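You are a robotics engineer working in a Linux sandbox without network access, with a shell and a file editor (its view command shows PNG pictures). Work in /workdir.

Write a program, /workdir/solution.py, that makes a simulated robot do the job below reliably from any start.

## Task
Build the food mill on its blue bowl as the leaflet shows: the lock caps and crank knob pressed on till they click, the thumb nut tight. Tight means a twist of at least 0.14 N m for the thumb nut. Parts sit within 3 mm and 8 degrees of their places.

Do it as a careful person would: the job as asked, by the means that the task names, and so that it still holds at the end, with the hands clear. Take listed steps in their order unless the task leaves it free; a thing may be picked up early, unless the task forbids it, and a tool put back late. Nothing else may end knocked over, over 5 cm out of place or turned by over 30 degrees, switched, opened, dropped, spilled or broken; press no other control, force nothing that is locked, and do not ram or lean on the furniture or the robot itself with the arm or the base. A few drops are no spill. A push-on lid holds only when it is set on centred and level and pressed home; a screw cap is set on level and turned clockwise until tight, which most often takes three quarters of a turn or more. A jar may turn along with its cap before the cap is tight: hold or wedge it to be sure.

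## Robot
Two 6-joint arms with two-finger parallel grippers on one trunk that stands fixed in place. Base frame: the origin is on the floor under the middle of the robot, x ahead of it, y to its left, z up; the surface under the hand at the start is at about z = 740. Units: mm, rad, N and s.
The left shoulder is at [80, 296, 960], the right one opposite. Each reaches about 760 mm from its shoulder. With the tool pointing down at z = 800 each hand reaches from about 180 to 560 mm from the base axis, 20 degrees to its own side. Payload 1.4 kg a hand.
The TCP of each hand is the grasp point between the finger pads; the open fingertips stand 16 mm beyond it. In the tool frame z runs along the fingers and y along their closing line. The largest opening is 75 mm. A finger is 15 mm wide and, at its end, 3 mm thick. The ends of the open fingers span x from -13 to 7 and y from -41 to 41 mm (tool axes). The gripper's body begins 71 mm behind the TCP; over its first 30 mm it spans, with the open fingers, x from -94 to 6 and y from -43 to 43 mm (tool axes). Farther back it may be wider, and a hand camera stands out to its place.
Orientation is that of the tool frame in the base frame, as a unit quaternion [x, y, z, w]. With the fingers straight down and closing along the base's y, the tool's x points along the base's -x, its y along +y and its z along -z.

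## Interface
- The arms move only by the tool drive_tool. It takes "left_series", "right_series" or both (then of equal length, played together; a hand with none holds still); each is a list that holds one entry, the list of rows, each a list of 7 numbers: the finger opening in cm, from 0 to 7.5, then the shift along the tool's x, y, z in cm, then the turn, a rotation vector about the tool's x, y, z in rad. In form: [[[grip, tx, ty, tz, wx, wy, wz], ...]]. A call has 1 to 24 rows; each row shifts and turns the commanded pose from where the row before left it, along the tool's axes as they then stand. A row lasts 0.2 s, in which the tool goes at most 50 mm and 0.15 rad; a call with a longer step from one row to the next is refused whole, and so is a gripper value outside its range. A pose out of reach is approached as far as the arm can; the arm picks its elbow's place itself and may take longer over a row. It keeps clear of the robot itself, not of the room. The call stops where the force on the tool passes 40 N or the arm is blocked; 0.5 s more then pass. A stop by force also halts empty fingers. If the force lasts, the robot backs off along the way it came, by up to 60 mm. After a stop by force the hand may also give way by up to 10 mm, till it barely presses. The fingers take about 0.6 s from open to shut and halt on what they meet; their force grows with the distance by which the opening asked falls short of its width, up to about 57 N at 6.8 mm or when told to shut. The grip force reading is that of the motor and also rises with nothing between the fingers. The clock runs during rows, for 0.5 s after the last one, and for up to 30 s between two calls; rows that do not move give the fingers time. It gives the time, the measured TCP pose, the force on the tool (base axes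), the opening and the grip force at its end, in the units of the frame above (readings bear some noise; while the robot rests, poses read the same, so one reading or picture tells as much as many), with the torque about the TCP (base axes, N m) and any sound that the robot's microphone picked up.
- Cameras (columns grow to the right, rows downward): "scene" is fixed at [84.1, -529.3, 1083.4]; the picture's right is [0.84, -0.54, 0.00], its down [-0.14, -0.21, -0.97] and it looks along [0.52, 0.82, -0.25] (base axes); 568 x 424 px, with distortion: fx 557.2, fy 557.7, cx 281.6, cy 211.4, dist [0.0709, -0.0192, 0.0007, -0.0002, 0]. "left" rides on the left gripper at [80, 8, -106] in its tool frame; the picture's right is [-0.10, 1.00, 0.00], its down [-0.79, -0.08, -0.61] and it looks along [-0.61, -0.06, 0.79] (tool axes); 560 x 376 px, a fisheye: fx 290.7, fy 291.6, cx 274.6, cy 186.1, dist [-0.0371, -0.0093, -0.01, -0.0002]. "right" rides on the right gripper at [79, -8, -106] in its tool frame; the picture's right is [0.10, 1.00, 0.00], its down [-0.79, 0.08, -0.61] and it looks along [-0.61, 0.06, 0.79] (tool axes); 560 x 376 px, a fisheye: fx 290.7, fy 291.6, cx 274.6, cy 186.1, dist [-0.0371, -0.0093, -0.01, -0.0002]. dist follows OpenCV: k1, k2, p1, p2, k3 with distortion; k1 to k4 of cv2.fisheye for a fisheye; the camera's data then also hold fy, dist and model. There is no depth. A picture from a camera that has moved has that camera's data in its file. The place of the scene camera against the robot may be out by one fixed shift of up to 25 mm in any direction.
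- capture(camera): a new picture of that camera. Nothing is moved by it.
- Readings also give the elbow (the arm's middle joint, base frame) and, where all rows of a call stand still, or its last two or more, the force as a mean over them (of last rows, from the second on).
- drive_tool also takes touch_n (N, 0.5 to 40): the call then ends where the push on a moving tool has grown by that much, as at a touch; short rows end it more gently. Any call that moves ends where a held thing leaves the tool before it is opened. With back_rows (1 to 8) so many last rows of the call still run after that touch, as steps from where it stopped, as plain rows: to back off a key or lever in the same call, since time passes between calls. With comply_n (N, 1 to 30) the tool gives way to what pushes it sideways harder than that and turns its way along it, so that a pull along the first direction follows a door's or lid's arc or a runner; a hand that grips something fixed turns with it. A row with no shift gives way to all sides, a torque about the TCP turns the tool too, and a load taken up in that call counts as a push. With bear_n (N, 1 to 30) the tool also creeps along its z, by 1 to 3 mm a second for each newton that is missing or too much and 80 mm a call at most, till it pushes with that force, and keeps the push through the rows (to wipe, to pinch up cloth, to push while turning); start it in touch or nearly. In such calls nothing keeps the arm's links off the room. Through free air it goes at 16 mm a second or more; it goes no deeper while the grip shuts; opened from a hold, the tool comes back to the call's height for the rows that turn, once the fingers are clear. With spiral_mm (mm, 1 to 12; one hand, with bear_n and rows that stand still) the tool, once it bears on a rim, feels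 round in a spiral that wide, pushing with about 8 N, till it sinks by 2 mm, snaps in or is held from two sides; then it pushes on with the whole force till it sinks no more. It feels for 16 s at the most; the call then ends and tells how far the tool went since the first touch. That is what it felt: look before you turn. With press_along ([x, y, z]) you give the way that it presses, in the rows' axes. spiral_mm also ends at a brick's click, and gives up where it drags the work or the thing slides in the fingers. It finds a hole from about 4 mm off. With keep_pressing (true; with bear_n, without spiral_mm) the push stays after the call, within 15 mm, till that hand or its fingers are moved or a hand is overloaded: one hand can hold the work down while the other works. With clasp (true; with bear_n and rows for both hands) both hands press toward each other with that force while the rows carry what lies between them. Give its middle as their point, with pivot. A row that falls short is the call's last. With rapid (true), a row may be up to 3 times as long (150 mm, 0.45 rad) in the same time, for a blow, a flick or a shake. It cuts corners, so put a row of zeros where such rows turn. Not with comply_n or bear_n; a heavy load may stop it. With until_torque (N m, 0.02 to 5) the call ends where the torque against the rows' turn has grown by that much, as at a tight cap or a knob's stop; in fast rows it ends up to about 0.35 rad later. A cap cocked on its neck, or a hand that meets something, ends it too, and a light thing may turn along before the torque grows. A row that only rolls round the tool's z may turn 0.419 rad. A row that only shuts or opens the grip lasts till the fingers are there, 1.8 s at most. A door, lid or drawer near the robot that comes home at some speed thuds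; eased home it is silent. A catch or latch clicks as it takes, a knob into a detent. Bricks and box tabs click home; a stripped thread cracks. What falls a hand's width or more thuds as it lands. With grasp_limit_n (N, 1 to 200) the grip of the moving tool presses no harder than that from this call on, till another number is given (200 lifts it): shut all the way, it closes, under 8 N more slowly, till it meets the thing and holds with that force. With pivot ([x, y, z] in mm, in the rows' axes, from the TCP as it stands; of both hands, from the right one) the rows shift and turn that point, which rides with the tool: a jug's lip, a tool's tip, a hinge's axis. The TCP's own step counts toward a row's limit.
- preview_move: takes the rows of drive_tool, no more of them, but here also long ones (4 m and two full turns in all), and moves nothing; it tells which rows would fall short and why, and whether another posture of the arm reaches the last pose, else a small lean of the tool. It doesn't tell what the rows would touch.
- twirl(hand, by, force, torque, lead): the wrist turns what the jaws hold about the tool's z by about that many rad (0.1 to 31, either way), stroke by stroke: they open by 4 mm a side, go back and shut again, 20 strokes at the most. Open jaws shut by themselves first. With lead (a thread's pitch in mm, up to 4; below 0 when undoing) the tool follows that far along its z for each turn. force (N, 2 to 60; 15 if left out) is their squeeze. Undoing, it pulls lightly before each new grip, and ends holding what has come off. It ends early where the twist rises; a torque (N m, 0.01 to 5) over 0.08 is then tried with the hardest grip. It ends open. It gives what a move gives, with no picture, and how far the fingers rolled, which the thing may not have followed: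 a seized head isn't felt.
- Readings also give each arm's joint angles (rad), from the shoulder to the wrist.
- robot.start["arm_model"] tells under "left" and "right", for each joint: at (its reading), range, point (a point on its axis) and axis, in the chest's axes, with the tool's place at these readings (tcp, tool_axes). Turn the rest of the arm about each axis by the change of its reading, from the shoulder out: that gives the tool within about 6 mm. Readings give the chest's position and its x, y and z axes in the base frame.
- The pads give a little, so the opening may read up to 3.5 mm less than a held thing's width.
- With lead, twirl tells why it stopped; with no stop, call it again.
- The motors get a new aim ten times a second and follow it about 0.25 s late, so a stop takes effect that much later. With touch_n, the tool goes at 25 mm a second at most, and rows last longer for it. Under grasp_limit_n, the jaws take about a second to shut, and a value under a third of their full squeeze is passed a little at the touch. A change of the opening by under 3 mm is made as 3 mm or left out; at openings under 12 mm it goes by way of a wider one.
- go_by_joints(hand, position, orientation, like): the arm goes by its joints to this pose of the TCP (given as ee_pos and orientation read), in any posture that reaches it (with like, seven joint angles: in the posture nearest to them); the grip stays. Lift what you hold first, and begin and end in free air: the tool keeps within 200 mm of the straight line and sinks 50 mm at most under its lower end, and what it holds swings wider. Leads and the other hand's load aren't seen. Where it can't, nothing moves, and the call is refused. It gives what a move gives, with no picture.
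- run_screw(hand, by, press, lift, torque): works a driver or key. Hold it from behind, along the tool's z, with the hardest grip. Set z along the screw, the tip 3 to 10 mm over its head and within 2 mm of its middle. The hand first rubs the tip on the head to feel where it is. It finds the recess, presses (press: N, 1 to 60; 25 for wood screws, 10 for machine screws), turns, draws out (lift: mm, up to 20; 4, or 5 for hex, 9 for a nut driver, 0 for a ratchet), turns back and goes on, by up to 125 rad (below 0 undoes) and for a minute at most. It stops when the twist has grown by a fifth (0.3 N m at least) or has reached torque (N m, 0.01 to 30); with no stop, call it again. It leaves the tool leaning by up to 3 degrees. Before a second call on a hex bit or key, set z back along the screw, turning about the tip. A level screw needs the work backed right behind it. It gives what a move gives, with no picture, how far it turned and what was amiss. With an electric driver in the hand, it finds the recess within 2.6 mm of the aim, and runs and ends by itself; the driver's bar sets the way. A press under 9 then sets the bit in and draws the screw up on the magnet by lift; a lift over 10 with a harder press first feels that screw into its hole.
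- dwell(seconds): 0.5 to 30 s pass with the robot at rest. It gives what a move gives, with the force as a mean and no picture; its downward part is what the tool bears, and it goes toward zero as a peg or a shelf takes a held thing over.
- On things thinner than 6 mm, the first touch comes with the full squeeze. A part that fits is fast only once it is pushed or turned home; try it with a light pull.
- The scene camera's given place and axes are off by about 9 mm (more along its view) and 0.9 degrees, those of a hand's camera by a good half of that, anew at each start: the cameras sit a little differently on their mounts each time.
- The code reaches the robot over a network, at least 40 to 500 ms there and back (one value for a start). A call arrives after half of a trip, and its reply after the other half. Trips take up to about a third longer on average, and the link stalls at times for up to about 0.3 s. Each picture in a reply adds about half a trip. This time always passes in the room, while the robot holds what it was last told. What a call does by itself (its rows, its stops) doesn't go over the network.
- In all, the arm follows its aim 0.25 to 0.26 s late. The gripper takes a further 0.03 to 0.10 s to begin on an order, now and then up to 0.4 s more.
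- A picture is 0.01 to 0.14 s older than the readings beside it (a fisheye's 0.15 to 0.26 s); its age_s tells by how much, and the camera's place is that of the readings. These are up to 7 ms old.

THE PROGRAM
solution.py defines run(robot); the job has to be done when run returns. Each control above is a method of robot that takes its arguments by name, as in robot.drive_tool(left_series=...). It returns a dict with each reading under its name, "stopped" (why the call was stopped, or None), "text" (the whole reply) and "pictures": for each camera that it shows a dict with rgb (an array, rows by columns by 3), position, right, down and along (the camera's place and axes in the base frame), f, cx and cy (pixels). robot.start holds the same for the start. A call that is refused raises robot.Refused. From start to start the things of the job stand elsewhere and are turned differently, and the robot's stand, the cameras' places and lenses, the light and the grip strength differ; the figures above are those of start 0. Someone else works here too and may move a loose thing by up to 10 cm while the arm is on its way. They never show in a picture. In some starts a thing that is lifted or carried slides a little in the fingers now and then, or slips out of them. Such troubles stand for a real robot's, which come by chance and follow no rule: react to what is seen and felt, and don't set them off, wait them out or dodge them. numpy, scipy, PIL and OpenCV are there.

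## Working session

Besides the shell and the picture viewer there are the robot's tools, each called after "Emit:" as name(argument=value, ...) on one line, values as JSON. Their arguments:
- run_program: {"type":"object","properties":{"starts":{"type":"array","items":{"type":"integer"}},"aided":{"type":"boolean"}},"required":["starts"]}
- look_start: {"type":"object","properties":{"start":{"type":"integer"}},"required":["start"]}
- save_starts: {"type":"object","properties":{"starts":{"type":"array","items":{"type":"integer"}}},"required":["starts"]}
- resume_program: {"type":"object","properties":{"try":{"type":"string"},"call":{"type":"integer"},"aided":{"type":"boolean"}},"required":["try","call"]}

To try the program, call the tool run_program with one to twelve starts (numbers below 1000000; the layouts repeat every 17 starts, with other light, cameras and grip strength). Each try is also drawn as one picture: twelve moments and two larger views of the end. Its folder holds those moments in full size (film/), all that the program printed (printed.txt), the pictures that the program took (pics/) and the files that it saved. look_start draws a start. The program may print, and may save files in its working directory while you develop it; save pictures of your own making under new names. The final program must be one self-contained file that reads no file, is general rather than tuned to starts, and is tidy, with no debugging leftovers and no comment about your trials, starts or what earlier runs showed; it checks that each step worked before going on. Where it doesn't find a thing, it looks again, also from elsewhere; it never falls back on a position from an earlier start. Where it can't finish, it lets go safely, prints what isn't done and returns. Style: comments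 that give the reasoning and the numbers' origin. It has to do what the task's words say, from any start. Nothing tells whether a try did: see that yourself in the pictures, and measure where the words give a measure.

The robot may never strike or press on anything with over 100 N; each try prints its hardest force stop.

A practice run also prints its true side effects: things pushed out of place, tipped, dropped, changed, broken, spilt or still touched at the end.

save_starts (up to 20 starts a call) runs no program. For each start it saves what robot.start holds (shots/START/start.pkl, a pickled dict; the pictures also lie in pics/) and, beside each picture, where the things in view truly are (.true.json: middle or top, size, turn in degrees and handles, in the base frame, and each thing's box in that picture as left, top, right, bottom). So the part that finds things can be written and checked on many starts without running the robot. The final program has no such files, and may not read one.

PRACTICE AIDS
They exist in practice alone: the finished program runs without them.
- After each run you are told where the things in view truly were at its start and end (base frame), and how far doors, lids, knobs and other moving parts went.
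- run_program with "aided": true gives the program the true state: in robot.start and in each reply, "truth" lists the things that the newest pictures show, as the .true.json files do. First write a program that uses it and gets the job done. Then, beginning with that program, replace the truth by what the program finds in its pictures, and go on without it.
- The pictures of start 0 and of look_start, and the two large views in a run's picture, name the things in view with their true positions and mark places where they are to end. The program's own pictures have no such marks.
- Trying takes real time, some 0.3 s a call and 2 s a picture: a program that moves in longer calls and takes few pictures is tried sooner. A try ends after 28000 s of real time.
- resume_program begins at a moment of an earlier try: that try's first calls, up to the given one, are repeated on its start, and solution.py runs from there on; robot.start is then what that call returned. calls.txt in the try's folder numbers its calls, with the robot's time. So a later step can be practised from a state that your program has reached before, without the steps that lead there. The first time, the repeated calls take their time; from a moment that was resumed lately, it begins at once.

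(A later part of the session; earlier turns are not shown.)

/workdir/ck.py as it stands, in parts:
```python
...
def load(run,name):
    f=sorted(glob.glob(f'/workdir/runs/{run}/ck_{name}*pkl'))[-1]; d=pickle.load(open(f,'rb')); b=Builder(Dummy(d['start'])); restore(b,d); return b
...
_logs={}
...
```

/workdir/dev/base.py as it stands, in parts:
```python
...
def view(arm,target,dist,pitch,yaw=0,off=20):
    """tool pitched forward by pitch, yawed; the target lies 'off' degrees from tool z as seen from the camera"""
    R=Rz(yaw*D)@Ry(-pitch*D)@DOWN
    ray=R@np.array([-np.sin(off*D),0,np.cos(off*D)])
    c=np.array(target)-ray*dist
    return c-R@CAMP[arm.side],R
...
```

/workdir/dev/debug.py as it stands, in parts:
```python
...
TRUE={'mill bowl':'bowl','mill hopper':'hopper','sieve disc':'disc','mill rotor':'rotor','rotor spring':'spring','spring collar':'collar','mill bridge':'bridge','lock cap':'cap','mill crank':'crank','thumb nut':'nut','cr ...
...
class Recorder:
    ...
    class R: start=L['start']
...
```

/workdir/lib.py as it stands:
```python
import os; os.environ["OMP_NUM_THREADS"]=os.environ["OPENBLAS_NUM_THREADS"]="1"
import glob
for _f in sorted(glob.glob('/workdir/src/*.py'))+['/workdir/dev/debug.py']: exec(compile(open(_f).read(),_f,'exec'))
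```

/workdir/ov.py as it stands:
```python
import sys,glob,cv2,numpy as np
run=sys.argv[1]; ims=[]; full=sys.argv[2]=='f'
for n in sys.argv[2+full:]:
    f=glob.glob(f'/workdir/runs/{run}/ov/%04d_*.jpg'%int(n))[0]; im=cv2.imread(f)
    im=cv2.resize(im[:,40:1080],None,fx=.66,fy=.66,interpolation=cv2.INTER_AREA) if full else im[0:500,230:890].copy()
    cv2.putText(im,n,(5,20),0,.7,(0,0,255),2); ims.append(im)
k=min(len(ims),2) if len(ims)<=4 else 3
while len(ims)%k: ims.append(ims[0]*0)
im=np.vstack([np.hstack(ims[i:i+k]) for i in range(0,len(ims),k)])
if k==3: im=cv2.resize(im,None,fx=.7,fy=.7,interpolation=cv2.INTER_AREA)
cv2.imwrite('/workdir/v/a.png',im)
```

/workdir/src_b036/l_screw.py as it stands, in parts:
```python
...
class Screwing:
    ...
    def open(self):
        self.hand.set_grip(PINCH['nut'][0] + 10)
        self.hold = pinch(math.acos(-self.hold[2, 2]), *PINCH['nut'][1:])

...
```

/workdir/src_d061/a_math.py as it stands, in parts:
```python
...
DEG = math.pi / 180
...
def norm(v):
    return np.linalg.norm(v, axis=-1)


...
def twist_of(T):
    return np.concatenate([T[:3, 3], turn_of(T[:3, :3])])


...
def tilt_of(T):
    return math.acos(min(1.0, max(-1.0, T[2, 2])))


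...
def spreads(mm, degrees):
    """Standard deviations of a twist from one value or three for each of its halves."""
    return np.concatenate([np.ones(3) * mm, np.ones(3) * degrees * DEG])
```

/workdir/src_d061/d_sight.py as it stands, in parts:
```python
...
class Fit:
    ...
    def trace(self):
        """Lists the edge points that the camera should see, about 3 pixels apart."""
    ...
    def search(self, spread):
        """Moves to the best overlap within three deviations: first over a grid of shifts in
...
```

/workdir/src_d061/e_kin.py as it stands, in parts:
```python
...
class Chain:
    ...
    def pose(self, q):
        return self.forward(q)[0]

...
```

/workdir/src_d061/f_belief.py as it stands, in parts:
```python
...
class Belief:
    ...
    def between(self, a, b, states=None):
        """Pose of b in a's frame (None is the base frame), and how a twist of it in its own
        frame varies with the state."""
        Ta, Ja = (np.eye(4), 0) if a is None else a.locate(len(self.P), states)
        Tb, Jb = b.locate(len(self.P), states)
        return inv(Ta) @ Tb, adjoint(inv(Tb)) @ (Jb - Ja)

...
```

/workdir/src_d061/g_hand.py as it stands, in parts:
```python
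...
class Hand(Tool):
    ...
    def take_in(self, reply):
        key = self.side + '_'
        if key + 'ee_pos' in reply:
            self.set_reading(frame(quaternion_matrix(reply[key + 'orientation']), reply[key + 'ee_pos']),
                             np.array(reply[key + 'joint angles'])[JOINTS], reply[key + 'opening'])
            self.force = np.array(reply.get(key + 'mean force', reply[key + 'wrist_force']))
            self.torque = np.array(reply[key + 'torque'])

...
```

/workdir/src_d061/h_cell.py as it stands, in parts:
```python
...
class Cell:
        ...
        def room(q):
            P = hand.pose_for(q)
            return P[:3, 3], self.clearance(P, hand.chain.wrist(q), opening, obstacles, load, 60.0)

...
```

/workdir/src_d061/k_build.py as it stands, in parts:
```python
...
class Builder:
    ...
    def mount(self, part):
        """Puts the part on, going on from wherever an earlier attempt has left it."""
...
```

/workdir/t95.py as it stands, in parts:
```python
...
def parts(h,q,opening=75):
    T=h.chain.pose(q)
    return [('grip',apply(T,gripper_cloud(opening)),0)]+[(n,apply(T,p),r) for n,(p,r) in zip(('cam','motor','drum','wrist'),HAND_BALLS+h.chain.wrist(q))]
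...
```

```bash
cd /workdir && python ov.py 061_start175 617 619 636 638 671 673 && cat > t111.py <<'E'
from ck import *
run='061_start175'
b=load(run,'8_584'); c=b.cell; h=c.left
L=pickle.load(open(f'runs/{run}/log.pkl','rb'))['log']
print(h.chain.limits.T)
for i in range(584,677):
    if L[i][0]!='capture':
        for x in c.hands: x.take_in(L[i][2])
        if i>598 and L[i+1][0]=='capture' or i>668: print(i,h.state.q,h.pose[:3,3],'pitch %.0f'%(math.acos(-h.pose[2,2])/DEG),'room %.1f'%(h.chain.room(h.state.q)/DEG))
E
timeout 200 python t111.py
```

```text
[[-2.58 -1.54  0.03 -1.54  0.03 -2.06]
 [ 3.02  2.06  3.05  1.54  3.11  2.06]]
601 [ 0.29  0.37  1.62  0.72  1.59 -0.15] [462.66 189.19 925.04] pitch 24 room 46.7
604 [ 0.29  0.4   1.65  0.67  1.58 -0.17] [464.54 189.   908.42] pitch 24 room 49.7
615 [ 0.28  0.43  1.64  0.69  1.58 -0.17] [463.99 188.76 901.24] pitch 22 room 48.6
625 [ 0.28  0.47  1.55  0.79  1.57 -0.17] [463.19 188.69 902.82] pitch 19 room 43.0
634 [ 0.29  0.46  1.57  0.75  1.58 -0.17] [466.   188.18 902.08] pitch 20 room 44.9
649 [ 0.29  0.71  1.14  1.2   1.58 -0.15] [461.83 184.72 909.17] pitch 5 room 19.2
658 [ 0.3   0.97  0.73  1.51  1.61 -0.15] [470.54 186.14 901.37] pitch 4 room 1.6
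669 [ 0.31  0.96  0.76  1.48  1.63 -0.12] [470.17 184.58 900.38] pitch 4 room 3.0
673 [ 0.31  0.96  0.76  1.48  1.63 -0.12] [470.36 184.45 900.6 ] pitch 4 room 2.9
674 [ 0.31  0.96  0.76  1.48  1.63 -0.12] [470.24 184.49 900.51] pitch 4 room 3.0
676 [0.51 0.78 1.53 0.95 1.58 0.44] [363.7  111.07 795.49] pitch 7 room 33.8
```

View /workdir/v/a.png

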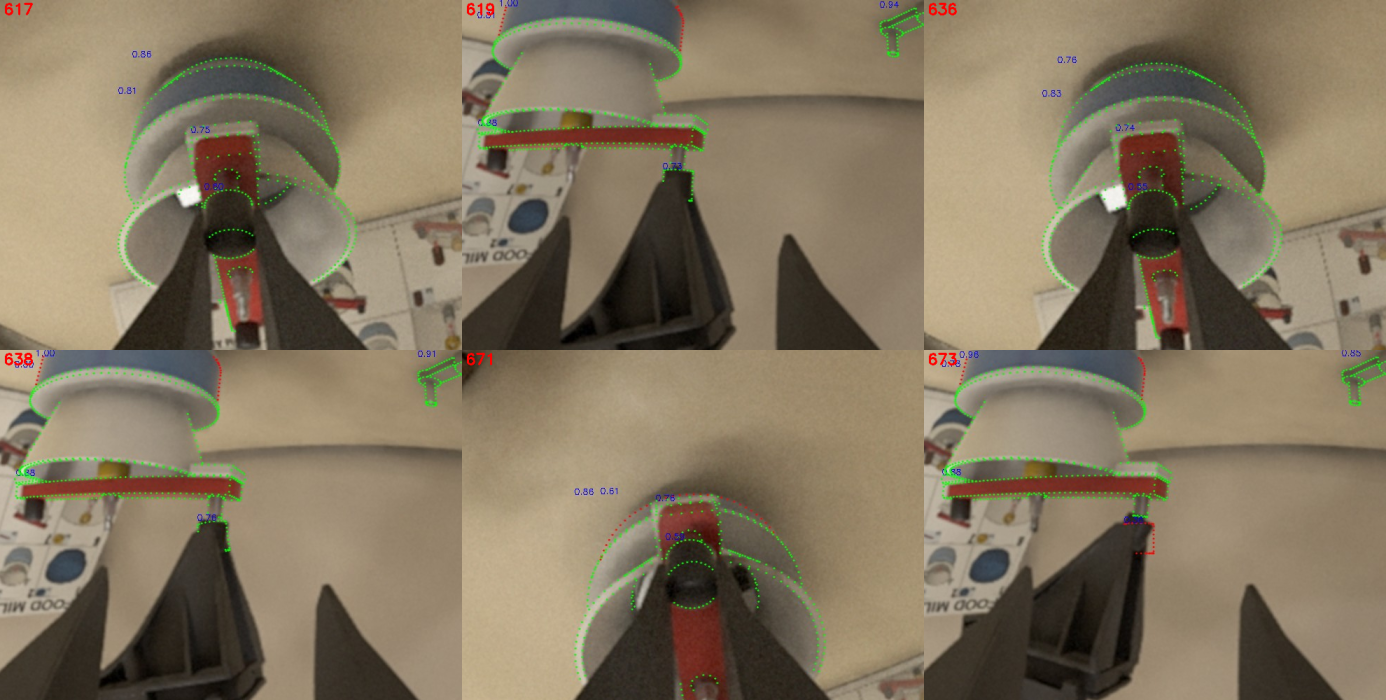

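```bash
cd /workdir && python - <<'E'
import pickle,numpy as np
L=pickle.load(open('/workdir/runs/061_start175/log.pkl','rb'))['log']
for i in range(596,680):
    n,k,r=L[i]
    if n=='capture': print(i,k['camera'],[(x['centre'],x['tilt'],x['foot_top_z']) for x in r.get('truth',[]) if x['name']=='lock cap' and x['centre'][0]<500])
    elif 608<i<650: print('     ',i,r['left_ee_pos'],r.get('left_mean force'))
E
cat > t112.py <<'E'
import glob,re,numpy as np,collections
D=collections.defaultdict(list)
for f in sorted(glob.glob('runs/0[56]*_start*/trace.txt')):
    part=None
    for l in open(f):
        m=re.search(r'== (\w+)',l)
        if m: part=m[1]
        m=re.search(r'seen at .* tilt (\S+)',l)
        if m: D[part].append((float(m[1]),f[5:17],l.split()[0]))
for k,v in D.items(): print(k,len(v),'p50 %.1f p90 %.1f p99 %.1f'%tuple(np.percentile([x[0] for x in v],[50,90,99])),sorted(v)[::-1][:6])
E
python t112.py
```

```text
597 left [([366.0, 110.0, 779.0], 0, [771.0, 788.0])]
599 left [([468.0, 188.0, 912.0], 2, [903.0, 921.0])]
602 right [([468.0, 188.0, 911.0], 2, [902.0, 920.0])]
603 right [([468.0, 188.0, 911.0], 2, [902.0, 920.0])]
605 left [([470.0, 188.0, 895.0], 1, [886.0, 903.0])]
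606 left [([470.0, 188.0, 895.0], 1, [886.0, 903.0])]
607 right [([470.0, 188.0, 895.0], 1, [886.0, 903.0])]
608 right [([470.0, 188.0, 895.0], 1, [886.0, 903.0])]
      609 [473.6, 186.5, 899.2] [-3.16, 0.61, -0.57]
      610 [472.6, 186.2, 899.1] [1.45, -0.46, 0.06]
      611 [472.0, 187.3, 898.7] [3.03, -1.03, -0.13]
      612 [470.7, 187.4, 899.5] [3.04, -0.92, 0.22]
      613 [470.6, 188.4, 899.1] [2.49, -0.72, -0.06]
      614 [470.3, 188.5, 899.6] [0.07, -0.28, -1.22]
      615 [470.6, 189.2, 899.8] [-0.65, -0.33, -1.45]
616 left [([469.0, 188.0, 886.0], 0, [878.0, 895.0])]
617 right [([469.0, 188.0, 886.0], 0, [878.0, 895.0])]
618 right [([469.0, 188.0, 887.0], 0, [878.0, 895.0])]
      619 [470.7, 189.4, 906.4] [-2.85, 0.7, -0.32]
      620 [469.6, 188.0, 904.7] [-0.37, 0.11, 0.98]
      621 [467.3, 188.2, 902.6] [0.25, 0.26, 1.25]
      622 [467.8, 188.0, 901.2] [-2.85, 1.19, -0.34]
      623 [471.0, 186.4, 902.9] [-2.84, 1.1, -0.72]
      624 [471.0, 188.3, 902.4] [1.46, -0.45, 0.18]
      625 [469.4, 188.9, 901.1] [2.06, -0.99, 0.65]
626 left [([468.0, 188.0, 888.0], 4, [879.0, 897.0])]
627 left [([468.0, 188.0, 888.0], 4, [879.0, 897.0])]
628 right [([468.0, 188.0, 888.0], 4, [879.0, 897.0])]
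629 right [([467.0, 188.0, 888.0], 4, [879.0, 897.0])]
      630 [467.8, 187.9, 899.2] [2.63, -0.52, 1.12]
      631 [471.9, 186.8, 900.0] [1.4, -0.38, -0.39]
      632 [471.9, 186.7, 900.1] [1.49, -0.24, -0.72]
      633 [472.0, 186.7, 900.5] [2.17, -0.54, -0.44]
      634 [471.9, 186.9, 900.5] [2.09, -0.04, -0.68]
635 left [([470.0, 188.0, 887.0], 3, [878.0, 896.0])]
636 right [([470.0, 188.0, 887.0], 3, [878.0, 896.0])]
637 right [([471.0, 188.0, 887.0], 3, [878.0, 896.0])]
      638 [474.4, 186.6, 905.2] [0.25, 0.08, -1.68]
      639 [472.9, 187.2, 907.0] [-2.64, 1.16, -0.36]
      640 [470.5, 188.5, 905.0] [-0.1, 0.02, 0.91]
      641 [470.5, 188.6, 904.8] [-1.1, 0.65, 0.49]
      642 [470.4, 188.4, 903.2] [-3.45, 1.23, -0.81]
      643 [474.6, 187.6, 902.8] [-3.84, 1.01, -0.86]
      644 [473.4, 187.2, 902.1] [1.48, -0.41, 0.95]
      645 [470.7, 187.5, 900.8] [3.61, -0.64, 0.35]
      646 [470.7, 187.9, 900.0] [3.78, -1.02, 3.41]
      647 [470.4, 188.3, 899.1] [2.99, -0.71, 7.76]
      648 [470.3, 179.8, 898.3] [0.02, 0.58, 6.3]
      649 [466.4, 185.3, 907.0] [-3.91, 1.08, -0.97]
650 left [([462.0, 185.0, 894.0], 18, [884.0, 905.0])]
651 right [([462.0, 185.0, 894.0], 18, [884.0, 905.0])]
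659 left [([470.0, 187.0, 886.0], 26, [875.0, 898.0])]
660 left [([470.0, 187.0, 886.0], 26, [875.0, 898.0])]
661 right [([470.0, 187.0, 887.0], 26, [875.0, 898.0])]
662 right [([470.0, 187.0, 887.0], 26, [875.0, 898.0])]
670 left [([470.0, 186.0, 885.0], 26, [873.0, 897.0])]
671 right [([470.0, 186.0, 885.0], 26, [873.0, 897.0])]
672 right [([470.0, 186.0, 885.0], 26, [873.0, 897.0])]
675 left [([470.0, 186.0, 886.0], 26, [873.0, 898.0])]
677 left [([363.0, 111.0, 781.0], 28, [769.0, 793.0])]
rotor 169 p50 0.9 p90 1.4 p99 2.5 [(4.9, '059_start149', '[246]'), (3.3, '058_start141', '[191]'), (2.1, '058_start141', '[213]'), (1.9, '061_start173', '[300]'), (1.9, '058_start139', '[292]'), (1.8, '059_start153', '[172]')]
crank 155 p50 0.4 p90 1.1 p99 1.7 [(2.8, '058_start140', '[694]'), (1.8, '061_start166', '[632]'), (1.6, '059_start149', '[654]'), (1.5, '061_start168', '[599]'), (1.4, '061_start168', '[588]'), (1.4, '059_start149', '[676]')]
cap 313 p50 0.6 p90 1.9 p99 4.6 [(16.0, '058_start137', '[717]'), (14.2, '061_start175', '[638]'), (9.0, '061_start175', '[652]'), (4.6, '059_start152', '[490]'), (4.4, '061_start175', '[673]'), (4.0, '060_start161', '[483]')]
hopper 142 p50 0.3 p90 0.6 p99 0.9 [(1.0, '060_start154', '[49]'), (0.9, '061_start176', '[50]'), (0.9, '060_start155', '[51]'), (0.9, '058_start138', '[51]'), (0.8, '061_start173', '[53]'), (0.8, '058_start135', '[50]')]
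disc 154 p50 0.5 p90 1.3 p99 2.1 [(2.3, '061_start175', '[142]'), (2.2, '061_start172', '[170]'), (2.0, '061_start171', '[113]'), (1.7, '061_start169', '[119]'), (1.7, '059_start147', '[136]'), (1.7, '058_start132', '[132]')]
spring 233 p50 0.6 p90 2.1 p99 3.8 [(6.7, '059_start148', '[466]'), (4.5, '059_start148', '[486]'), (4.0, '060_start158', '[319]'), (3.4, '058_start134', '[293]'), (3.3, '060_start159', '[362]'), (3.0, '061_start172', '[325]')]
collar 149 p50 0.4 p90 0.8 p99 1.4 [(1.4, '059_start147', '[303]'), (1.4, '058_start132', '[323]'), (1.3, '059_start150', '[369]'), (1.2, '060_start162', '[294]'), (1.1, '061_start167', '[301]'), (1.1, '060_start158', '[360]')]
bridge 173 p50 0.4 p90 0.9 p99 1.3 [(1.4, '060_start161', '[403]'), (1.4, '059_start149', '[443]'), (1.3, '060_start154', '[465]'), (1.2, '061_start170', '[569]'), (1.2, '060_start165', '[428]'), (1.2, '059_start146', '[372]')]
nut 154 p50 0.7 p90 2.0 p99 4.8 [(4.8, '061_start166', '[698]'), (4.8, '058_start137', '[867]'), (4.8, '058_start133', '[730]'), (4.4, '058_start135', '[550]'), (4.2, '061_start170', '[931]'), (4.2, '059_start152', '[619]')]
knob 140 p50 1.7 p90 2.8 p99 5.0 [(6.7, '060_start165', '[1113]'), (5.0, '061_start175', '[1224]'), (4.9, '058_start135', '[1053]'), (4.8, '060_start158', '[1188]'), (4.8, '058_start135', '[1007]'), (4.7, '058_start135', '[1063]')]
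```

```bash
cd /workdir && cat > rp.py <<'E'
from ck import *
class End(Exception): pass
def rerun(run,name,stop):
    """Builder at a checkpoint whose robot answers from the log"""
    b=load(run,name); at=int(name.split('_')[1])
    if run not in _logs: _logs.clear(); _logs[run]=pickle.load(open(f'/workdir/runs/{run}/log.pkl','rb'))['log']
    L=_logs[run]; R=b.cell.robot; R.at=at
    def answer(kind):
        def f(**k):
            if R.at>=stop: raise End
            n,_,r=L[R.at]; R.at+=1
            if n!=kind: print('diverged',R.at,n,kind); raise End
            R.last=r; return r
        return f
    R.capture=answer('capture'); R.drive_tool=answer('drive_tool')
    return b
from ck import _logs
E
cat > t113.py <<'E'
import rp,sys
from rp import *
b=rerun(sys.argv[1],sys.argv[2],int(sys.argv[3])); c=b.cell; part=c.parts[int(sys.argv[2].split('_')[0])]
m0=Cell.measure
def m(s,view,things,*a):
    r=m0(s,view,things,*a)
    if part in things and c.left.load is part:
        G=c.belief.between(c.left,part)[1]; sd=np.sqrt(np.diag(G@c.belief.P@G.T))
        tt=[x['tilt'] for x in c.robot.last.get('truth',[]) if TRUE.get(x['name'])==part.name and norm(x['centre']-part.middle)<20]
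        print(c.robot.at,view.hand.side[0],'match %.2f seen %.2f n %d'%(r[part].match,r[part].seen,len(r[part].X)),'slid',twist_of(c.left.hold.tool@part.local)/spreads(1,1),'sd',sd/spreads(1,1),'tilt %.1f'%(tilt_of(part.pose)/DEG),tt)
    return r
Cell.measure=m
a0=Cell.admit_surprise
Cell.admit_surprise=lambda s,h,t,mm:(print('  surprise',h.side,t.name),a0(s,h,t,mm))
try: b.mount(part)
except End: pass
E
timeout 250 python t113.py 061_start175 8_584 655;  grep -n "CHECKPOINT" runs/058_start137/trace.txt | cut -c1-50 | sed -n 7,11p
```

```text
598 l match 0.79 seen 0.54 n 43 slid [-0.62 -0.12 -1.1  -0.1   2.3  -0.03] sd [0.64 0.14 0.4  0.78 0.85 1.01] tilt 1.7 [0]
600 l match 0.81 seen 0.54 n 42 slid [-0.06 -0.2  -1.51 -0.57  2.33 -0.01] sd [0.68 0.12 0.43 0.72 0.82 1.03] tilt 0.6 [2]
604 r match 0.93 seen 0.73 n 33 slid [-1.48 -0.12 -0.49 -0.29  1.9  -0.01] sd [0.33 0.12 0.21 0.64 0.71 1.03] tilt 0.3 [2]
607 l match 0.74 seen 0.54 n 42 slid [-0.14 -0.15 -1.35 -0.37 -0.81 -0.02] sd [0.61 0.11 0.41 0.64 1.57 1.05] tilt 2.7 [1]
609 r match 0.86 seen 0.65 n 22 slid [-1.24 -0.12 -0.62 -0.28 -0.06 -0.02] sd [0.31 0.11 0.21 0.62 1.17 1.05] tilt 1.9 [1]
617 l match 0.60 seen 0.56 n 44 slid [-0.09 -0.19 -1.33 -0.39 -1.78 -0.03] sd [0.6  0.11 0.41 0.61 1.6  1.07] tilt 1.9 [0]
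617 l match 0.67 seen 0.53 n 41 slid [ 2.58 -0.04 -3.06  0.47 -3.9  -0.05] sd [0.99 0.15 0.76 0.74 2.1  1.18] tilt 3.9 [0]
  surprise right cap
619 r match 0.73 seen 0.55 n 26 slid [ 1.51  0.01 -2.4   0.51 -2.95 -0.03] sd [0.83 0.15 0.66 0.71 1.37 1.18] tilt 3.0 [0]
628 l match 0.67 seen 0.56 n 43 slid [ 2.69 -0.38 -3.03 -0.34 -4.19 -0.08] sd [0.75 0.12 0.58 0.66 1.7  1.19] tilt 1.2 [4]
630 r match 0.86 seen 0.65 n 22 slid [-0.94 -0.22 -0.68 -0.25 -2.01 -0.08] sd [0.3  0.12 0.22 0.64 1.2  1.19] tilt 1.5 [4]
636 l match 0.55 seen 0.54 n 42 slid [ 0.25 -0.22 -1.46 -0.28 -2.42 -0.08] sd [0.62 0.12 0.42 0.64 1.87 1.21] tilt 0.7 [3]
636 l match 0.67 seen 0.44 n 34 slid [  4.65  -0.43  -2.97  -0.42 -17.12  -0.13] sd [0.8  0.14 1.06 0.72 1.53 1.31] tilt 15.0 [3]
  surprise right cap
638 r match 0.76 seen 0.56 n 25 slid [  3.39  -0.38  -2.2   -0.34 -16.29  -0.11] sd [0.68 0.14 0.89 0.69 1.22 1.31] tilt 14.2 [3]
651 l match 0.59 seen 0.51 n 40 slid [  3.03  -0.56  -1.81  -0.77 -19.48  -0.19] sd [0.54 0.12 0.79 0.61 1.33 1.33] tilt 2.7 [18]
651 l match 0.66 seen 0.49 n 39 slid [  1.12  -0.55   0.4   -1.3  -25.73  -0.26] sd [0.59 0.14 1.09 0.65 1.14 1.42] tilt 8.9 [18]
652 r match 0.34 seen 0.69 n 25 slid [  0.79  -0.52   0.65  -1.33 -25.88  -0.27] sd [0.58 0.14 1.09 0.65 1.14 1.42] tilt 9.0 [18]
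233:[610] CHECKPOINT 7_610 call 768 cpu 58 peak 22
265:[683] CHECKPOINT 8_683 call 856 cpu 62 peak 22
301:[770] CHECKPOINT 9_770 call 964 cpu 70 peak 23
330:[834] CHECKPOINT 10_834 call 1042 cpu 73 peak 
351:[881] CHECKPOINT screw call 1110 cpu 76 peak 2
```

```bash
cd /workdir && cat src/d_sight.py
```

```text
# ----------------------------------------------------------------------------------------------
# Seeing. A thing's pose is measured by laying its model's edges over those of a picture.
# ----------------------------------------------------------------------------------------------

class View:
    """One picture of a hand's fisheye, with the states that both arms had when it was taken."""

    BINS = 8                        # edge directions told apart in the coarse search

    def __init__(self, picture, hand, states):
        self.hand, self.states = hand, states
        self.rgb = picture['rgb']
        self.focal = np.array([picture['f'], picture['fy']])
        self.centre = np.array([picture['cx'], picture['cy']])
        self.k = np.array(picture['dist'])
        self.size = np.array(self.rgb.shape[1::-1])
        # The lens blurs light, not grey values: edges lie unbiased only in the squared picture.
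        self.light = cv2.GaussianBlur((self.rgb.astype(np.float32) / 255) ** 2, (0, 0), 0.6)
        steps = norm(np.diff(self.light[20:200:3, 120:440], axis=1))
        self.grain = float(np.median(steps / (self.light[20:200:3, 121:440].mean(2) + 0.02)))
        self.strength, self.tints = None, {}

    def pixel(self, x):
        """Pixels of points in the camera's frame (OpenCV's fisheye model)."""
        r = np.maximum(np.hypot(x[..., 0], x[..., 1]), 1e-9)
        angle = np.arctan2(r, x[..., 2])
        return x[..., :2] * (angle * self.stretch(angle) / r)[..., None] * self.focal + self.centre

    def stretch(self, angle):
        t, k = np.minimum(angle, 1.25) ** 2, self.k
        return 1 + t * (k[0] + t * (k[1] + t * (k[2] + t * k[3])))

    def ray(self, uv):
        m = (np.asarray(uv, float) - self.centre) / self.focal
        r = angle = np.maximum(norm(m), 1e-9)
        for _ in range(8):
            angle = r / self.stretch(angle)
        return np.concatenate([m * (np.sin(angle) / r)[..., None], np.cos(angle)[..., None]], -1)

    def inside(self, uv):
        """Within the frame and short of the fisheye's dark rim."""
        return ((uv > 4) & (uv < self.size - 5)).all(-1) & (norm(uv - self.centre) < 268)

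    def sample(self, image, uv):
        """Interpolated values at an array (rows, columns, 2) of pixels."""
        return cv2.remap(image, uv.astype(np.float32), None, cv2.INTER_LINEAR, borderMode=cv2.BORDER_REPLICATE)

    def linearise(self, T, X):
        """Pixels of a thing's points X, and their change with a twist in the thing's frame."""
        x = apply(T, X)
        uv = self.pixel(x)
        slide = np.stack([self.pixel(x + 0.01 * T[:3, i]) - uv for i in range(3)], -1) / 0.01
        return uv, np.concatenate([slide, np.cross(X[:, None], slide)], -1)

    def edge_score(self, uv, normals):
        """Mean edge strength (0 to 1) across the normals, for many placings uv of some points."""
        if self.strength is None:
            smooth = cv2.GaussianBlur(np.log(self.light + 0.02), (0, 0), 1.0)
            gx, gy = cv2.Sobel(smooth, -1, 1, 0, scale=1 / 8), cv2.Sobel(smooth, -1, 0, 1, scale=1 / 8)
            xx, xy, yy = (gx * gx).sum(2), (gx * gy).sum(2), (gy * gy).sum(2)
            a = np.arange(self.BINS) * math.pi / self.BINS
            g = np.sqrt(np.maximum([c * c * xx + 2 * c * s * xy + s * s * yy
                                    for c, s in zip(np.cos(a).tolist(), np.sin(a).tolist())], 0))
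            g = np.maximum(g - np.roll(g, self.BINS // 2, 0) - 0.3 * self.grain, 0)
            self.strength = (g / (g + 0.12)).astype(np.float16)
        bins = np.round(np.arctan2(normals[:, 1], normals[:, 0]) * self.BINS / math.pi).astype(int) % self.BINS
        uv = np.clip(uv + 0.5, 0, self.size - 1).astype(int)
        return self.strength[bins, uv[..., 1], uv[..., 0]].mean(-1, dtype=np.float32)

    def nearest_edges(self, uv, normals, reach):
        """For each point, how far along its normal the likeliest edge lies, and its weight."""
        steps = np.arange(-reach - 1, reach + 1.01, 0.5)
        across = uv[:, None] + steps[None, :, None] * normals[:, None]
        along = (normals[:, ::-1] * (1.1, -1.1))[:, None]
        profile = sum(self.sample(self.light, across + k * along) for k in (-1, 0, 1)) / 3
        slope, level = norm(profile[:, 2:] - profile[:, :-2]), profile[:, 1:-1].mean(2) + 0.02
        peak = (slope[:, 1:-1] >= slope[:, :-2]) & (slope[:, 1:-1] > slope[:, 2:])
        merit = peak * np.sqrt(slope / level)[:, 1:-1] * np.exp(-0.5 * (steps[2:-2] / (0.6 * reach)) ** 2)
        i, j = np.arange(len(uv)), merit.argmax(1) + 1
        a, b, c = slope[i, j - 1], slope[i, j], slope[i, j + 1]
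        offset = steps[1:-1][j] + 0.25 * (a - c) / np.minimum(a - 2 * b + c, -1e-9)
        weight = np.clip((b / level[i, j] - 1.3 * self.grain - 0.01) / (0.08 + self.grain), 0, 1)
        weight *= merit.max(1) > 0
        return np.where(weight > 0, offset, 0), weight


class Fit:
    """A shape laid over a picture. 'pose' is in the camera's frame; 'screens' lists the shapes
    that may hide it, with their poses in that frame."""

    def __init__(self, view, shape, pose, screens):
        self.view, self.shape, self.pose, self.screens = view, shape, pose, screens
        self.match = self.seen = 0.0
        self.information, self.pull = np.zeros((6, 6)), np.zeros(6)
        self.trace()

    def trace(self):
        """Lists the edge points that the camera should see, about 3 pixels apart."""
        view, T = self.view, self.pose
        eye = inv(T)[:3, 3]
        self.scale = norm(eye - self.shape.middle) / view.focal[0]          # mm a pixel
        X, tangents = self.shape.edges(eye, max(3 * self.scale, self.shape.radius / 22))
        own = np.flatnonzero(~self.shape.hides(X, eye))
        keep = own[view.inside(view.pixel(apply(T, X[own])))]
        for shape, pose in self.screens:
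            into = inv(pose)
            keep = keep[~shape.hides(apply(into @ T, X[keep]), into[:3, 3])]
        self.X, self.tangents, self.seen = X[keep], tangents[keep], len(keep) / max(len(own), 1)

    def project(self):
        uv, J = self.view.linearise(self.pose, self.X)
        along = unit(np.einsum('nij,nj->ni', J[..., :3], self.tangents))
        return uv, along[:, ::-1] * (1, -1), J

    def search(self, spread):
        """Moves to the best overlap within three deviations: first over a grid of shifts in
        the picture, then over random draws of all the other freedoms."""
        uv, normals, J = (a[::len(self.X) // 120 + 1] for a in self.project())
        to_pixels = J.mean(0)
        wander = to_pixels @ spread @ to_pixels.T + 0.01 * np.eye(2)
        gain = spread @ to_pixels.T @ np.linalg.inv(wander)
        far = np.minimum(3.2 * np.sqrt(np.diag(wander)), 90)
        stride = max(1.2, math.sqrt(far.prod()) / 40)
        grid = np.stack(np.meshgrid(*(np.arange(-(f // stride), f // stride + 1) * stride for f in far)), -1)
        twists = grid.reshape(-1, 2) @ gain.T
        values, vectors = np.linalg.eigh(spread - gain @ wander @ gain.T + gain @ gain.T)
        root = vectors * np.sqrt(np.maximum(values, 0))
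        firmness = np.linalg.inv(spread)
        rng = np.random.default_rng(0)
        for shrink in (1.2, 0.6, 0.3, 0.0):
            placed = uv + (twists @ J.reshape(-1, 6).T).reshape(len(twists), -1, 2)
            score = self.view.edge_score(placed, normals) - 0.006 * (twists @ firmness * twists).sum(1)
            best = twists[np.argsort(-score)[:6]]
            twists = np.vstack([best, np.repeat(best, 80, 0) + shrink * rng.normal(size=(80 * len(best), 6)) @ root.T])
        self.pose = self.pose @ pose_of(best[0])
        self.trace()

    def refine(self, spread):
        """Fits the pose to the edges, given its covariance beforehand. 'match' becomes the
        share of the model's edge points that lie on an edge of the picture."""
        if len(self.X) < 10:
            return self
        start, firmness = self.pose, np.linalg.inv(spread)
        _, normals, J = self.project()
        J = np.einsum('ni,nij->nj', normals, J)
        unsure = math.sqrt((J @ spread * J).sum(1).mean())
        if unsure > 1.3:
            self.search(spread)
        for reach in (3.5, 2.5, 2.0, 2.0) if unsure > 0.7 else (2.5, 2.0):
            if len(self.X) < 10:
                return self
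            uv, normals, J = self.project()
            J = np.einsum('ni,nij->nj', normals, J)
            offset, weight = self.view.nearest_edges(uv, normals, reach)
            # Two edges side by side blur into one, which lies between them.
            apart = uv[:, None] - uv
            sideways = np.abs((apart * normals[:, None]).sum(2))
            twins = ((norm(apart) < 4) & (sideways > 0.9) & (sideways < 2.8)
                     & (np.abs(normals @ normals.T) > 0.9)).any(1)
            before, step = twist_of(inv(start) @ self.pose), np.zeros(6)
            for _ in range(4):
                miss = J @ step - offset
                w = weight * np.where(twins, 0.3, 1) / (1 + (miss / (reach / 4)) ** 2) / 0.45 ** 2
                self.information = J.T @ (J * w[:, None])
                step = np.linalg.solve(self.information + firmness, J.T @ (w * offset) - firmness @ before)
            miss = J @ step - offset
            self.pose, self.pull = self.pose @ pose_of(step), J.T @ (w * miss)
            self.match = float((np.minimum(2 * weight, 1) * (np.abs(miss) < np.where(twins, 1.4, 0.9))).mean())
            if reach > 2:
                self.trace()
        return self

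    def evidence(self):
        """The pose, and the curvature and slope of the fit's cost there."""
        blunt = np.linalg.inv(np.eye(6) + self.information @ self.floor())
        return self.pose, blunt @ self.information, blunt @ self.pull

    def floor(self):
        """Covariance of what no number of points averages out (blur, shading, the model's own
        errors): 0.15 pixel sideways, and 0.2 pixel on the thing's size and turn."""
        sight = self.shape.middle - inv(self.pose)[:3, 3]
        share = 0.2 * self.scale / self.shape.radius
        F = np.diag([(0.15 * self.scale) ** 2] * 3 + [(1.5 * share) ** 2] * 3)
        F[:3, :3] += share ** 2 * np.outer(sight, sight)
        A = adjoint(shift(*self.shape.middle))
        return A @ F @ A.T
```

```bash
cd /workdir && cat > t114.py <<'E'
import glob,re,collections
for f in sorted(glob.glob('runs/06[01]_start*/trace.txt')+glob.glob('runs/059_start*/trace.txt')):
    part=ck=None; held=False; out=collections.defaultdict(list)
    for l in open(f):
        m=re.search(r'== (\w+)',l)
        if m: part=m[1]
        m=re.search(r'CHECKPOINT (\d+_\d+)',l)
        if m: ck=m[1]; held=False
        if 'picked left' in l: held=True
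        if re.search(r'\]  left |WITHDRAW|CHECKPOINT screw|pressed',l): held=False
        m=re.search(r'\[(\d+)\]   look l .*%s:(\d\.\d+)(!?)$'%(part or 'zzz')[:3],l.strip())
        if held and m and 0.05<float(m[2])<0.605: out[ck].append((int(m[1]),float(m[2])))
    for ck,v in out.items(): print(f[5:17],ck,v[-1][0]+4,[x[1] for x in v])
E
python t114.py > low.txt; wc -l low.txt; cat low.txt | cut -c1-90 | head -70
```

```text
24 low.txt
059_start143 2_82 145 [0.36, 0.56]
059_start145 2_83 154 [0.6]
059_start146 10_568 612 [0.6]
059_start149 3_177 249 [0.46]
059_start150 10_714 771 [0.53, 0.59, 0.6]
059_start151 2_69 102 [0.6]
059_start152 2_87 129 [0.42, 0.46]
060_start154 2_134 179 [0.55]
060_start156 7_578 657 [0.58]
060_start158 2_76 155 [0.5]
060_start158 8_567 603 [0.58]
060_start162 10_614 669 [0.55, 0.58, 0.53, 0.52]
060_start164 7_439 491 [0.55, 0.58]
061_start166 2_96 179 [0.58, 0.53, 0.48]
061_start166 10_662 710 [0.49, 0.54]
061_start169 10_641 697 [0.6]
061_start170 2_140 225 [0.55]
061_start171 2_62 142 [0.6]
061_start172 2_111 198 [0.56, 0.5]
061_start172 4_299 392 [0.55]
061_start172 10_766 817 [0.59]
061_start173 9_703 727 [0.57]
061_start175 2_90 172 [0.46]
061_start175 8_584 675 [0.6, 0.55, 0.59, 0.58, 0.59]
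```

```bash
cd /workdir && ls -d src_d0* && sed -i "s#glob.glob('/workdir/src/\*.py')#glob.glob('/workdir/'+os.environ.get('SRC','src')+'/*.py')#" lib.py && cat > t115.py <<'E'
import rp,sys
from rp import *
b=rerun(sys.argv[1],sys.argv[2],int(sys.argv[3])); c=b.cell; part=c.parts[int(sys.argv[2].split('_')[0])]
m0=Cell.measure; last=[None,None]
def m(s,view,things,*a):
    r=m0(s,view,things,*a)
    if part in things and c.left.load is part and view.hand is c.left:
        tt=[x['tilt'] for x in c.robot.last.get('truth',[]) if TRUE.get(x['name'])==part.name and norm(x['centre']-part.middle)<20]
        now=(r[part].match,len(r[part].X),twist_of(c.left.hold.tool@part.local)/spreads(1,1),tilt_of(part.pose)/DEG)
        if last[0] is view: print(sys.argv[1][4:],part.name,c.robot.at,'narrow %.2f/%d wide %.2f/%d'%(*last[1][:2],*now[:2]),'ratio %.2f'%(now[0]*now[1]/last[1][0]/last[1][1]),'moves',(now[2]-last[1][2]).round(1)[[0,2,4]],'tilt %.1f -> %.1f true'%(last[1][3],now[3]),tt,'ACC'*int(now[0]>=last[1][0]+.05))
        last[:]=view,now
    return r
Cell.measure=m
try: b.mount(part)
except (End,Setback): pass
E
cat low.txt | awk '{print $1,$2,$3}' | timeout 550 xargs -P2 -L1 bash -c 'SRC=src_d${0:0:3} python t115.py $0 $1 $2 2>&1 | tail -5' | cut -c1-170
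```

```text
src_d057
src_d060
src_d061
                                                                                                            ~~~~^^^^^^^^^^^^^^^^^^^^^^^^^^^^^^^^^^^^
  File "/workdir/dev/debug.py", line 2, in <module>
    np.set_printoptions(precision=2, suppress=True, linewidth=200)
    ^^
NameError: name 'np' is not defined
                                                                                                            ~~~~^^^^^^^^^^^^^^^^^^^^^^^^^^^^^^^^^^^^
  File "/workdir/dev/debug.py", line 2, in <module>
    np.set_printoptions(precision=2, suppress=True, linewidth=200)
    ^^
NameError: name 'np' is not defined
                                                                                                            ~~~~^^^^^^^^^^^^^^^^^^^^^^^^^^^^^^^^^^^^
  File "/workdir/dev/debug.py", line 2, in <module>
    np.set_printoptions(precision=2, suppress=True, linewidth=200)
    ^^
NameError: name 'np' is not defined
                                                                                                            ~~~~^^^^^^^^^^^^^^^^^^^^^^^^^^^^^^^^^^^^
  File "/workdir/dev/debug.py", line 2, in <module>
    np.set_printoptions(precision=2, suppress=True, linewidth=200)
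    ^^
NameError: name 'np' is not defined
                                                                                                            ~~~~^^^^^^^^^^^^^^^^^^^^^^^^^^^^^^^^^^^^
  File "/workdir/dev/debug.py", line 2, in <module>
    np.set_printoptions(precision=2, suppress=True, linewidth=200)
    ^^
NameError: name 'np' is not defined
                                                                                                            ~~~~^^^^^^^^^^^^^^^^^^^^^^^^^^^^^^^^^^^^
  File "/workdir/dev/debug.py", line 2, in <module>
    np.set_printoptions(precision=2, suppress=True, linewidth=200)
    ^^
NameError: name 'np' is not defined
                                                                                                            ~~~~^^^^^^^^^^^^^^^^^^^^^^^^^^^^^^^^^^^^
  File "/workdir/dev/debug.py", line 2, in <module>
    np.set_printoptions(precision=2, suppress=True, linewidth=200)
    ^^
NameError: name 'np' is not defined
start156 cap 653 narrow 0.58/39 wide 0.56/46 ratio 1.13 moves [-1.1  0.9  0.3] tilt 1.0 -> 0.2 true [9] 
start158 cap 599 narrow 0.58/38 wide 0.63/38 ratio 1.09 moves [ 3.4 -2.  -3.4] tilt 0.3 -> 3.2 true [3] ACC
start164 cap 480 narrow 0.55/40 wide 0.63/39 ratio 1.12 moves [ 0.  -0.1 -0.1] tilt 1.0 -> 0.9 true [1] ACC
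start164 cap 487 narrow 0.58/39 wide 0.55/47 ratio 1.15 moves [-2.9  1.3  3.5] tilt 0.8 -> 4.9 true [2] 
diverged 644 capture drive_tool
start166 nut 696 narrow 0.49/84 wide 0.54/88 ratio 1.16 moves [-2.4  1.4  0.3] tilt 4.8 -> 5.2 true [1] ACC
start166 nut 706 narrow 0.54/83 wide 0.54/83 ratio 1.00 moves [ 0.6 -0.3  0.2] tilt 1.2 -> 1.4 true [3] 
start166 disc 144 narrow 0.58/134 wide 0.60/135 ratio 1.05 moves [-0.3  0.7  0.3] tilt 2.2 -> 2.7 true [2] 
start172 nut 813 narrow 0.59/94 wide 0.60/95 ratio 1.02 moves [-1.3  0.1 -0.1] tilt 1.5 -> 1.7 true [1] 
start173 crank 723 narrow 0.57/190 wide 0.87/195 ratio 1.56 moves [1.  0.7 0.8] tilt 1.5 -> 2.1 true [1] ACC
start175 cap 617 narrow 0.60/44 wide 0.67/41 ratio 1.04 moves [ 2.7 -1.7 -2.1] tilt 1.9 -> 3.9 true [0] ACC
start175 cap 636 narrow 0.55/42 wide 0.67/34 ratio 0.99 moves [  4.4  -1.5 -14.7] tilt 0.7 -> 15.0 true [3] ACC
start175 cap 651 narrow 0.59/40 wide 0.66/39 ratio 1.09 moves [-1.9  2.2 -6.2] tilt 2.7 -> 8.9 true [18] ACC
start175 cap 661 narrow 0.58/40 wide 0.66/40 ratio 1.15 moves [ 0.3 -0.3  0.5] tilt 0.9 -> 1.3 true [26] ACC
start175 cap 671 narrow 0.59/39 wide 0.65/45 ratio 1.26 moves [-2.2  2.1 -3.5] tilt 0.8 -> 4.3 true [26] ACC
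```

```bash
cd /workdir && grep 059 low.txt | awk '{print $1,$2,$3}' | timeout 400 xargs -P2 -L1 bash -c 'SRC=src_d060 python t115.py $0 $1 $2 2>&1 | tail -4' | cut -c1-170; sed -n '/\[1188\]/,/\[1203\] WITH/p' runs/061_start166/trace.txt | cut -c1-150 | head -8;  python - <<'E'
import pickle,numpy as np
L=pickle.load(open('/workdir/runs/061_start166/log.pkl','rb'))['log']
for i in range(1190,1206):
    n,k,r=L[i]
    if n!='capture': print(i,r['left_ee_pos'],r['left_joint angles'],r['left_opening'],r.get('left_mean force'))
E
```

```text
diverged 137 capture drive_tool
diverged 208 capture drive_tool
start150 nut 730 narrow 0.59/87 wide 0.66/88 ratio 1.14 moves [-2.3  1.3  3.6] tilt 1.7 -> 3.5 true [0] ACC
start150 nut 739 narrow 0.53/88 wide 0.53/88 ratio 1.00 moves [-0.3  0.1  0.1] tilt 0.3 -> 0.6 true [3] 
diverged 748 capture drive_tool
diverged 149 capture drive_tool
[1188]   look l bow:0.63! hop:0.76 bri:0.77
[1188]  crank askew -9.4 (true -11) crank -145/-146 rotor -135/45 sd 0.4 nut-rot 98
[1192]   look l bow:0.81! hop:0.78 bri:0.83 kno:0.68
[1195]   look l bow:0.85 hop:0.82 bri:0.82 kno:0.67
[1203] SETBACK a pose is out of the left arm's reach
[1203] WITHDRAW left None False
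1190 [513.1, 112.9, 945.3] [0.428, 0.778, 0.0, 0.878, 1.208, 1.854, 0.752] 45.5 [-3.41, 1.65, -1.41]
1192 [513.4, 112.2, 911.2] [0.428, 0.771, 0.0, 1.023, 1.075, 1.855, 0.761] 45.5 [3.76, -1.67, 0.3]
1195 [515.1, 111.8, 904.2] [0.428, 0.754, 0.0, 1.086, 1.009, 1.855, 0.761] 45.5 [3.94, -2.03, 0.48]
1196 [516.1, 111.6, 905.2] [0.428, 0.749, 0.0, 1.091, 1.002, 1.855, 0.763] 21.1 [2.36, -1.44, 0.51]
1197 [516.0, 111.6, 905.3] [0.428, 0.749, 0.0, 1.091, 1.0, 1.855, 0.763] 21.1 [3.41, -2.07, 1.11]
1198 [516.3, 112.4, 905.3] [0.426, 0.749, 0.0, 1.093, 1.0, 1.855, 0.763] 25.1 [3.64, -1.46, 0.34]
1199 [516.3, 112.4, 905.3] [0.426, 0.749, 0.0, 1.093, 1.0, 1.855, 0.763] 25.1 [3.18, -1.66, 0.68]
1200 [525.5, 103.4, 909.8] [0.442, 0.848, 0.0, 0.897, 1.154, 1.915, 0.983] 25.1 [-4.13, 2.19, -0.96]
1201 [523.8, 104.1, 907.8] [0.442, 0.846, 0.0, 0.906, 1.152, 1.915, 0.991] 35.0 [0.3, -0.25, 0.38]
1202 [523.7, 104.1, 907.8] [0.442, 0.846, 0.0, 0.906, 1.152, 1.915, 0.991] 35.0 [1.97, -0.85, 0.79]
1203 [525.1, 104.5, 908.4] [0.44, 0.857, 0.0, 0.885, 1.166, 1.915, 0.991] 35.0 None
1204 [523.7, 104.7, 905.9] [0.442, 0.857, 0.0, 0.894, 1.162, 1.915, 0.991] 47.0 [0.06, -0.27, 0.1]
1205 [524.4, 104.3, 906.8] [0.442, 0.857, 0.0, 0.89, 1.162, 1.915, 0.991] 47.0 [-3.72, 1.82, -0.84]
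```

```bash
cd /workdir && cat src/l_screw.py
```

```text
# ----------------------------------------------------------------------------------------------
# The thumb nut.
# ----------------------------------------------------------------------------------------------

NUT_HOME, THREAD = 89.0, 1.0        # the nut's foot over the rotor's when screwed down; the pitch
# N m beyond the friction of a free stroke. The task asks for 0.14; the readings scatter by 0.03.
TIGHT = 0.19
# The rotor turns along unless it is pushed onto the sieve: each N holds about 6.5 N mm there,
# and the robot stops at 40 N.
FIRM = 34


class Screwing:
    """Screws the thumb nut down and tightens it. The mill stands too far off for the tool to
    point straight down, so the leaning tool swings about the shaft, stroke by stroke."""

    def __init__(self, builder, nut):
        self.builder, self.cell, self.belief, self.hand, self.nut = builder, builder.cell, builder.belief, builder.hand, nut
        self.rotor = self.cell.part('rotor')
        if self.hand.load is None:
            builder.porter.grasp(self.hand, nut, builder.porter.approach(nut, [nut.pose], 45)[0])
        self.belief.attach(nut, self.rotor)
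        self.hand.load = None
        self.belief.assume(self.rotor, nut, frame(rot_z(yaw_of(nut.local)), nut.local[2, 3] * UP),
                           spreads((0.3, 0.3, FREE), (0.2, 0.2, FREE)))
        self.cell.park(self.cell.right)
        self.heading = self.hand.heading_to(nut.middle)
        self.angle = wrap(yaw_of(self.hand.pose) + math.pi - self.heading)
        self.hold = inv(frame(rot_z(self.heading + self.angle), nut.pose[:3, 3])) @ self.hand.pose

    def pose(self, angle):
        return frame(rot_z(self.heading + angle), self.nut.pose[:3, 3]) @ self.hold

    def widest(self, side):
        """How far the tool can swing to that side."""
        hand = self.hand
        for limit in np.arange(70, -31, -10) * side * DEG:
            try:
                path = hand.arc(self.pose, self.angle, limit + side * 4 * DEG)
            except Setback:
                continue
            if hand.reach(self.pose(limit + side * 4 * DEG), path[-1], 0.7) is not None and hand.allowed(path):
                return limit
        raise Setback('there is no room to turn the nut')

    def stand_up(self):
        """Leans the open hand as little as a wide swing allows: the soft wrist then gives least
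        under a push."""
        self.swing(0.0)
        for pitch in range(14, 47, 4):
            self.hold = pinch(pitch * DEG, *PINCH['nut'][1:])
            poses = self.pose(-55 * DEG), self.pose(55 * DEG), raised(self.pose(0.0), 45)
            if all(self.hand.reach(T, margin=0.7) is not None for T in poses):
                break
        self.hand.line(self.pose(0.0))

    def stroke(self, to, push, step=FREE, enough=FREE):
        """Turns the held nut while pushing down, until the last three twists are enough.
        Gives the twists read after each step."""
        hand, asked, twists = self.hand, 1.5 * push, []
        start = hand.pose
        q = hand.straight(self.pose(self.angle))[-1]
        for _ in range(4):
            hand.drive([hand.pushing(q, -asked * UP)], 2)
            if push < 10 or hand.force[2] > push - 2 or hand.halted:
                break
            asked += 1.2 * (push - hand.force[2])
        for a in np.linspace(self.angle, to, 2 + int(abs(to - self.angle) / step))[1:]:
            if not hand.halted:
                hand.drive([hand.pushing(q, -asked * UP) for q in hand.arc(self.pose, self.angle, a, min(step / 2, 6 * DEG))])
            if hand.halted or push > 10 and hand.force[2] < push / 3:
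                hand.aim = hand.state.q
                raise Setback(f'turning the nut was stopped: {hand.halted or "the push was lost"}')
            self.angle = a
            twists.append(hand.torque[2] + cross((hand.pose[:3, 3] - self.nut.pose[:3, 3]) / 1000, hand.force)[2])
            if len(twists) > 2 and np.mean(twists[-3:]) > enough:
                break
        hand.drive(hand.straight(self.pose(self.angle)), 2)
        sunk = THREAD * wrap(yaw_of(start) - yaw_of(hand.pose)) / (2 * math.pi)
        self.nut.local = raised(self.nut.local, -min(sunk, self.proud()))
        hand.set_grip(PINCH['nut'][0] + 10)
        return twists

    def proud(self):
        return self.nut.local[2, 3] - NUT_HOME

    def swing(self, angle):
        self.hand.follow(self.hand.arc(self.pose, self.angle, angle))
        self.angle = angle

    def regrip(self, angle, look=True):
        hand = self.hand
        self.swing(angle)
        if look:
            self.measure()
        hand.settle(self.pose(angle), PADS[:3, 3], 1.0, 3)
        hand.set_grip(0, grasp_limit_n=HARDEST)
        if abs(hand.state.opening - PINCH['nut'][0] + 1) > 3:
            raise Setback(f'the fingers closed to {hand.state.opening} mm on the nut')

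    def measure(self):
        self.builder.disturb(1.2)
        self.belief.loosen(self.nut, spreads((0.3, 0.3, 0.5), 0))
        return self.cell.look(self.hand, [self.nut]).fits[self.nut].good

    def run_down(self, low, high):
        """Light strokes, till the nut is within a turn of home. Gives the twist read meanwhile."""
        twists = []
        for count in range(45):
            self.regrip(high, count % 2 == 0)
            twists += self.stroke(low, 6, 25 * DEG if count < 4 else FREE)
            if count > 0 and self.proud() < 0.8:
                return float(np.median(twists))
        raise Setback('the nut does not go down the thread')

    def tighten(self, low, high, friction):
        """Turns on under a firm push until the twist has risen to TIGHT."""
        for _ in range(10):
            self.regrip(high)
            if np.mean(self.stroke(low, FIRM, 6 * DEG, friction + TIGHT)[-3:]) > friction + TIGHT:
                return
        raise Setback('the nut does not get tight')

    def leave(self):
        self.swing(0.0)
        self.measure()
        self.hand.line(raised(self.hand.pose, 45))

    def run(self):
        # A first stroke starts the thread before the nut is let go.
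        self.stroke(self.widest(-1), 6)
        self.stand_up()
        swing = self.widest(-1), self.widest(1)
        self.tighten(*swing, self.run_down(*swing))
        self.leave()
        if self.proud() > 2:
            raise Setback(f'the nut is tight {self.proud():.1f} mm short of the crank')

    def turn_on(self, by):
        """Turns the tight nut, and the shaft with it, clockwise."""
        self.hand.set_grip(PINCH['nut'][0] + 10)
        self.stand_up()
        low, high = self.widest(-1), self.widest(1)
        strokes = math.ceil(by / (high - low))
        for _ in range(strokes):
            self.regrip(by / strokes / 2 + (low + high) / 2)
            self.stroke(self.angle - by / strokes, 6)
        self.leave()


def run(robot):
    Builder(robot).build()
```

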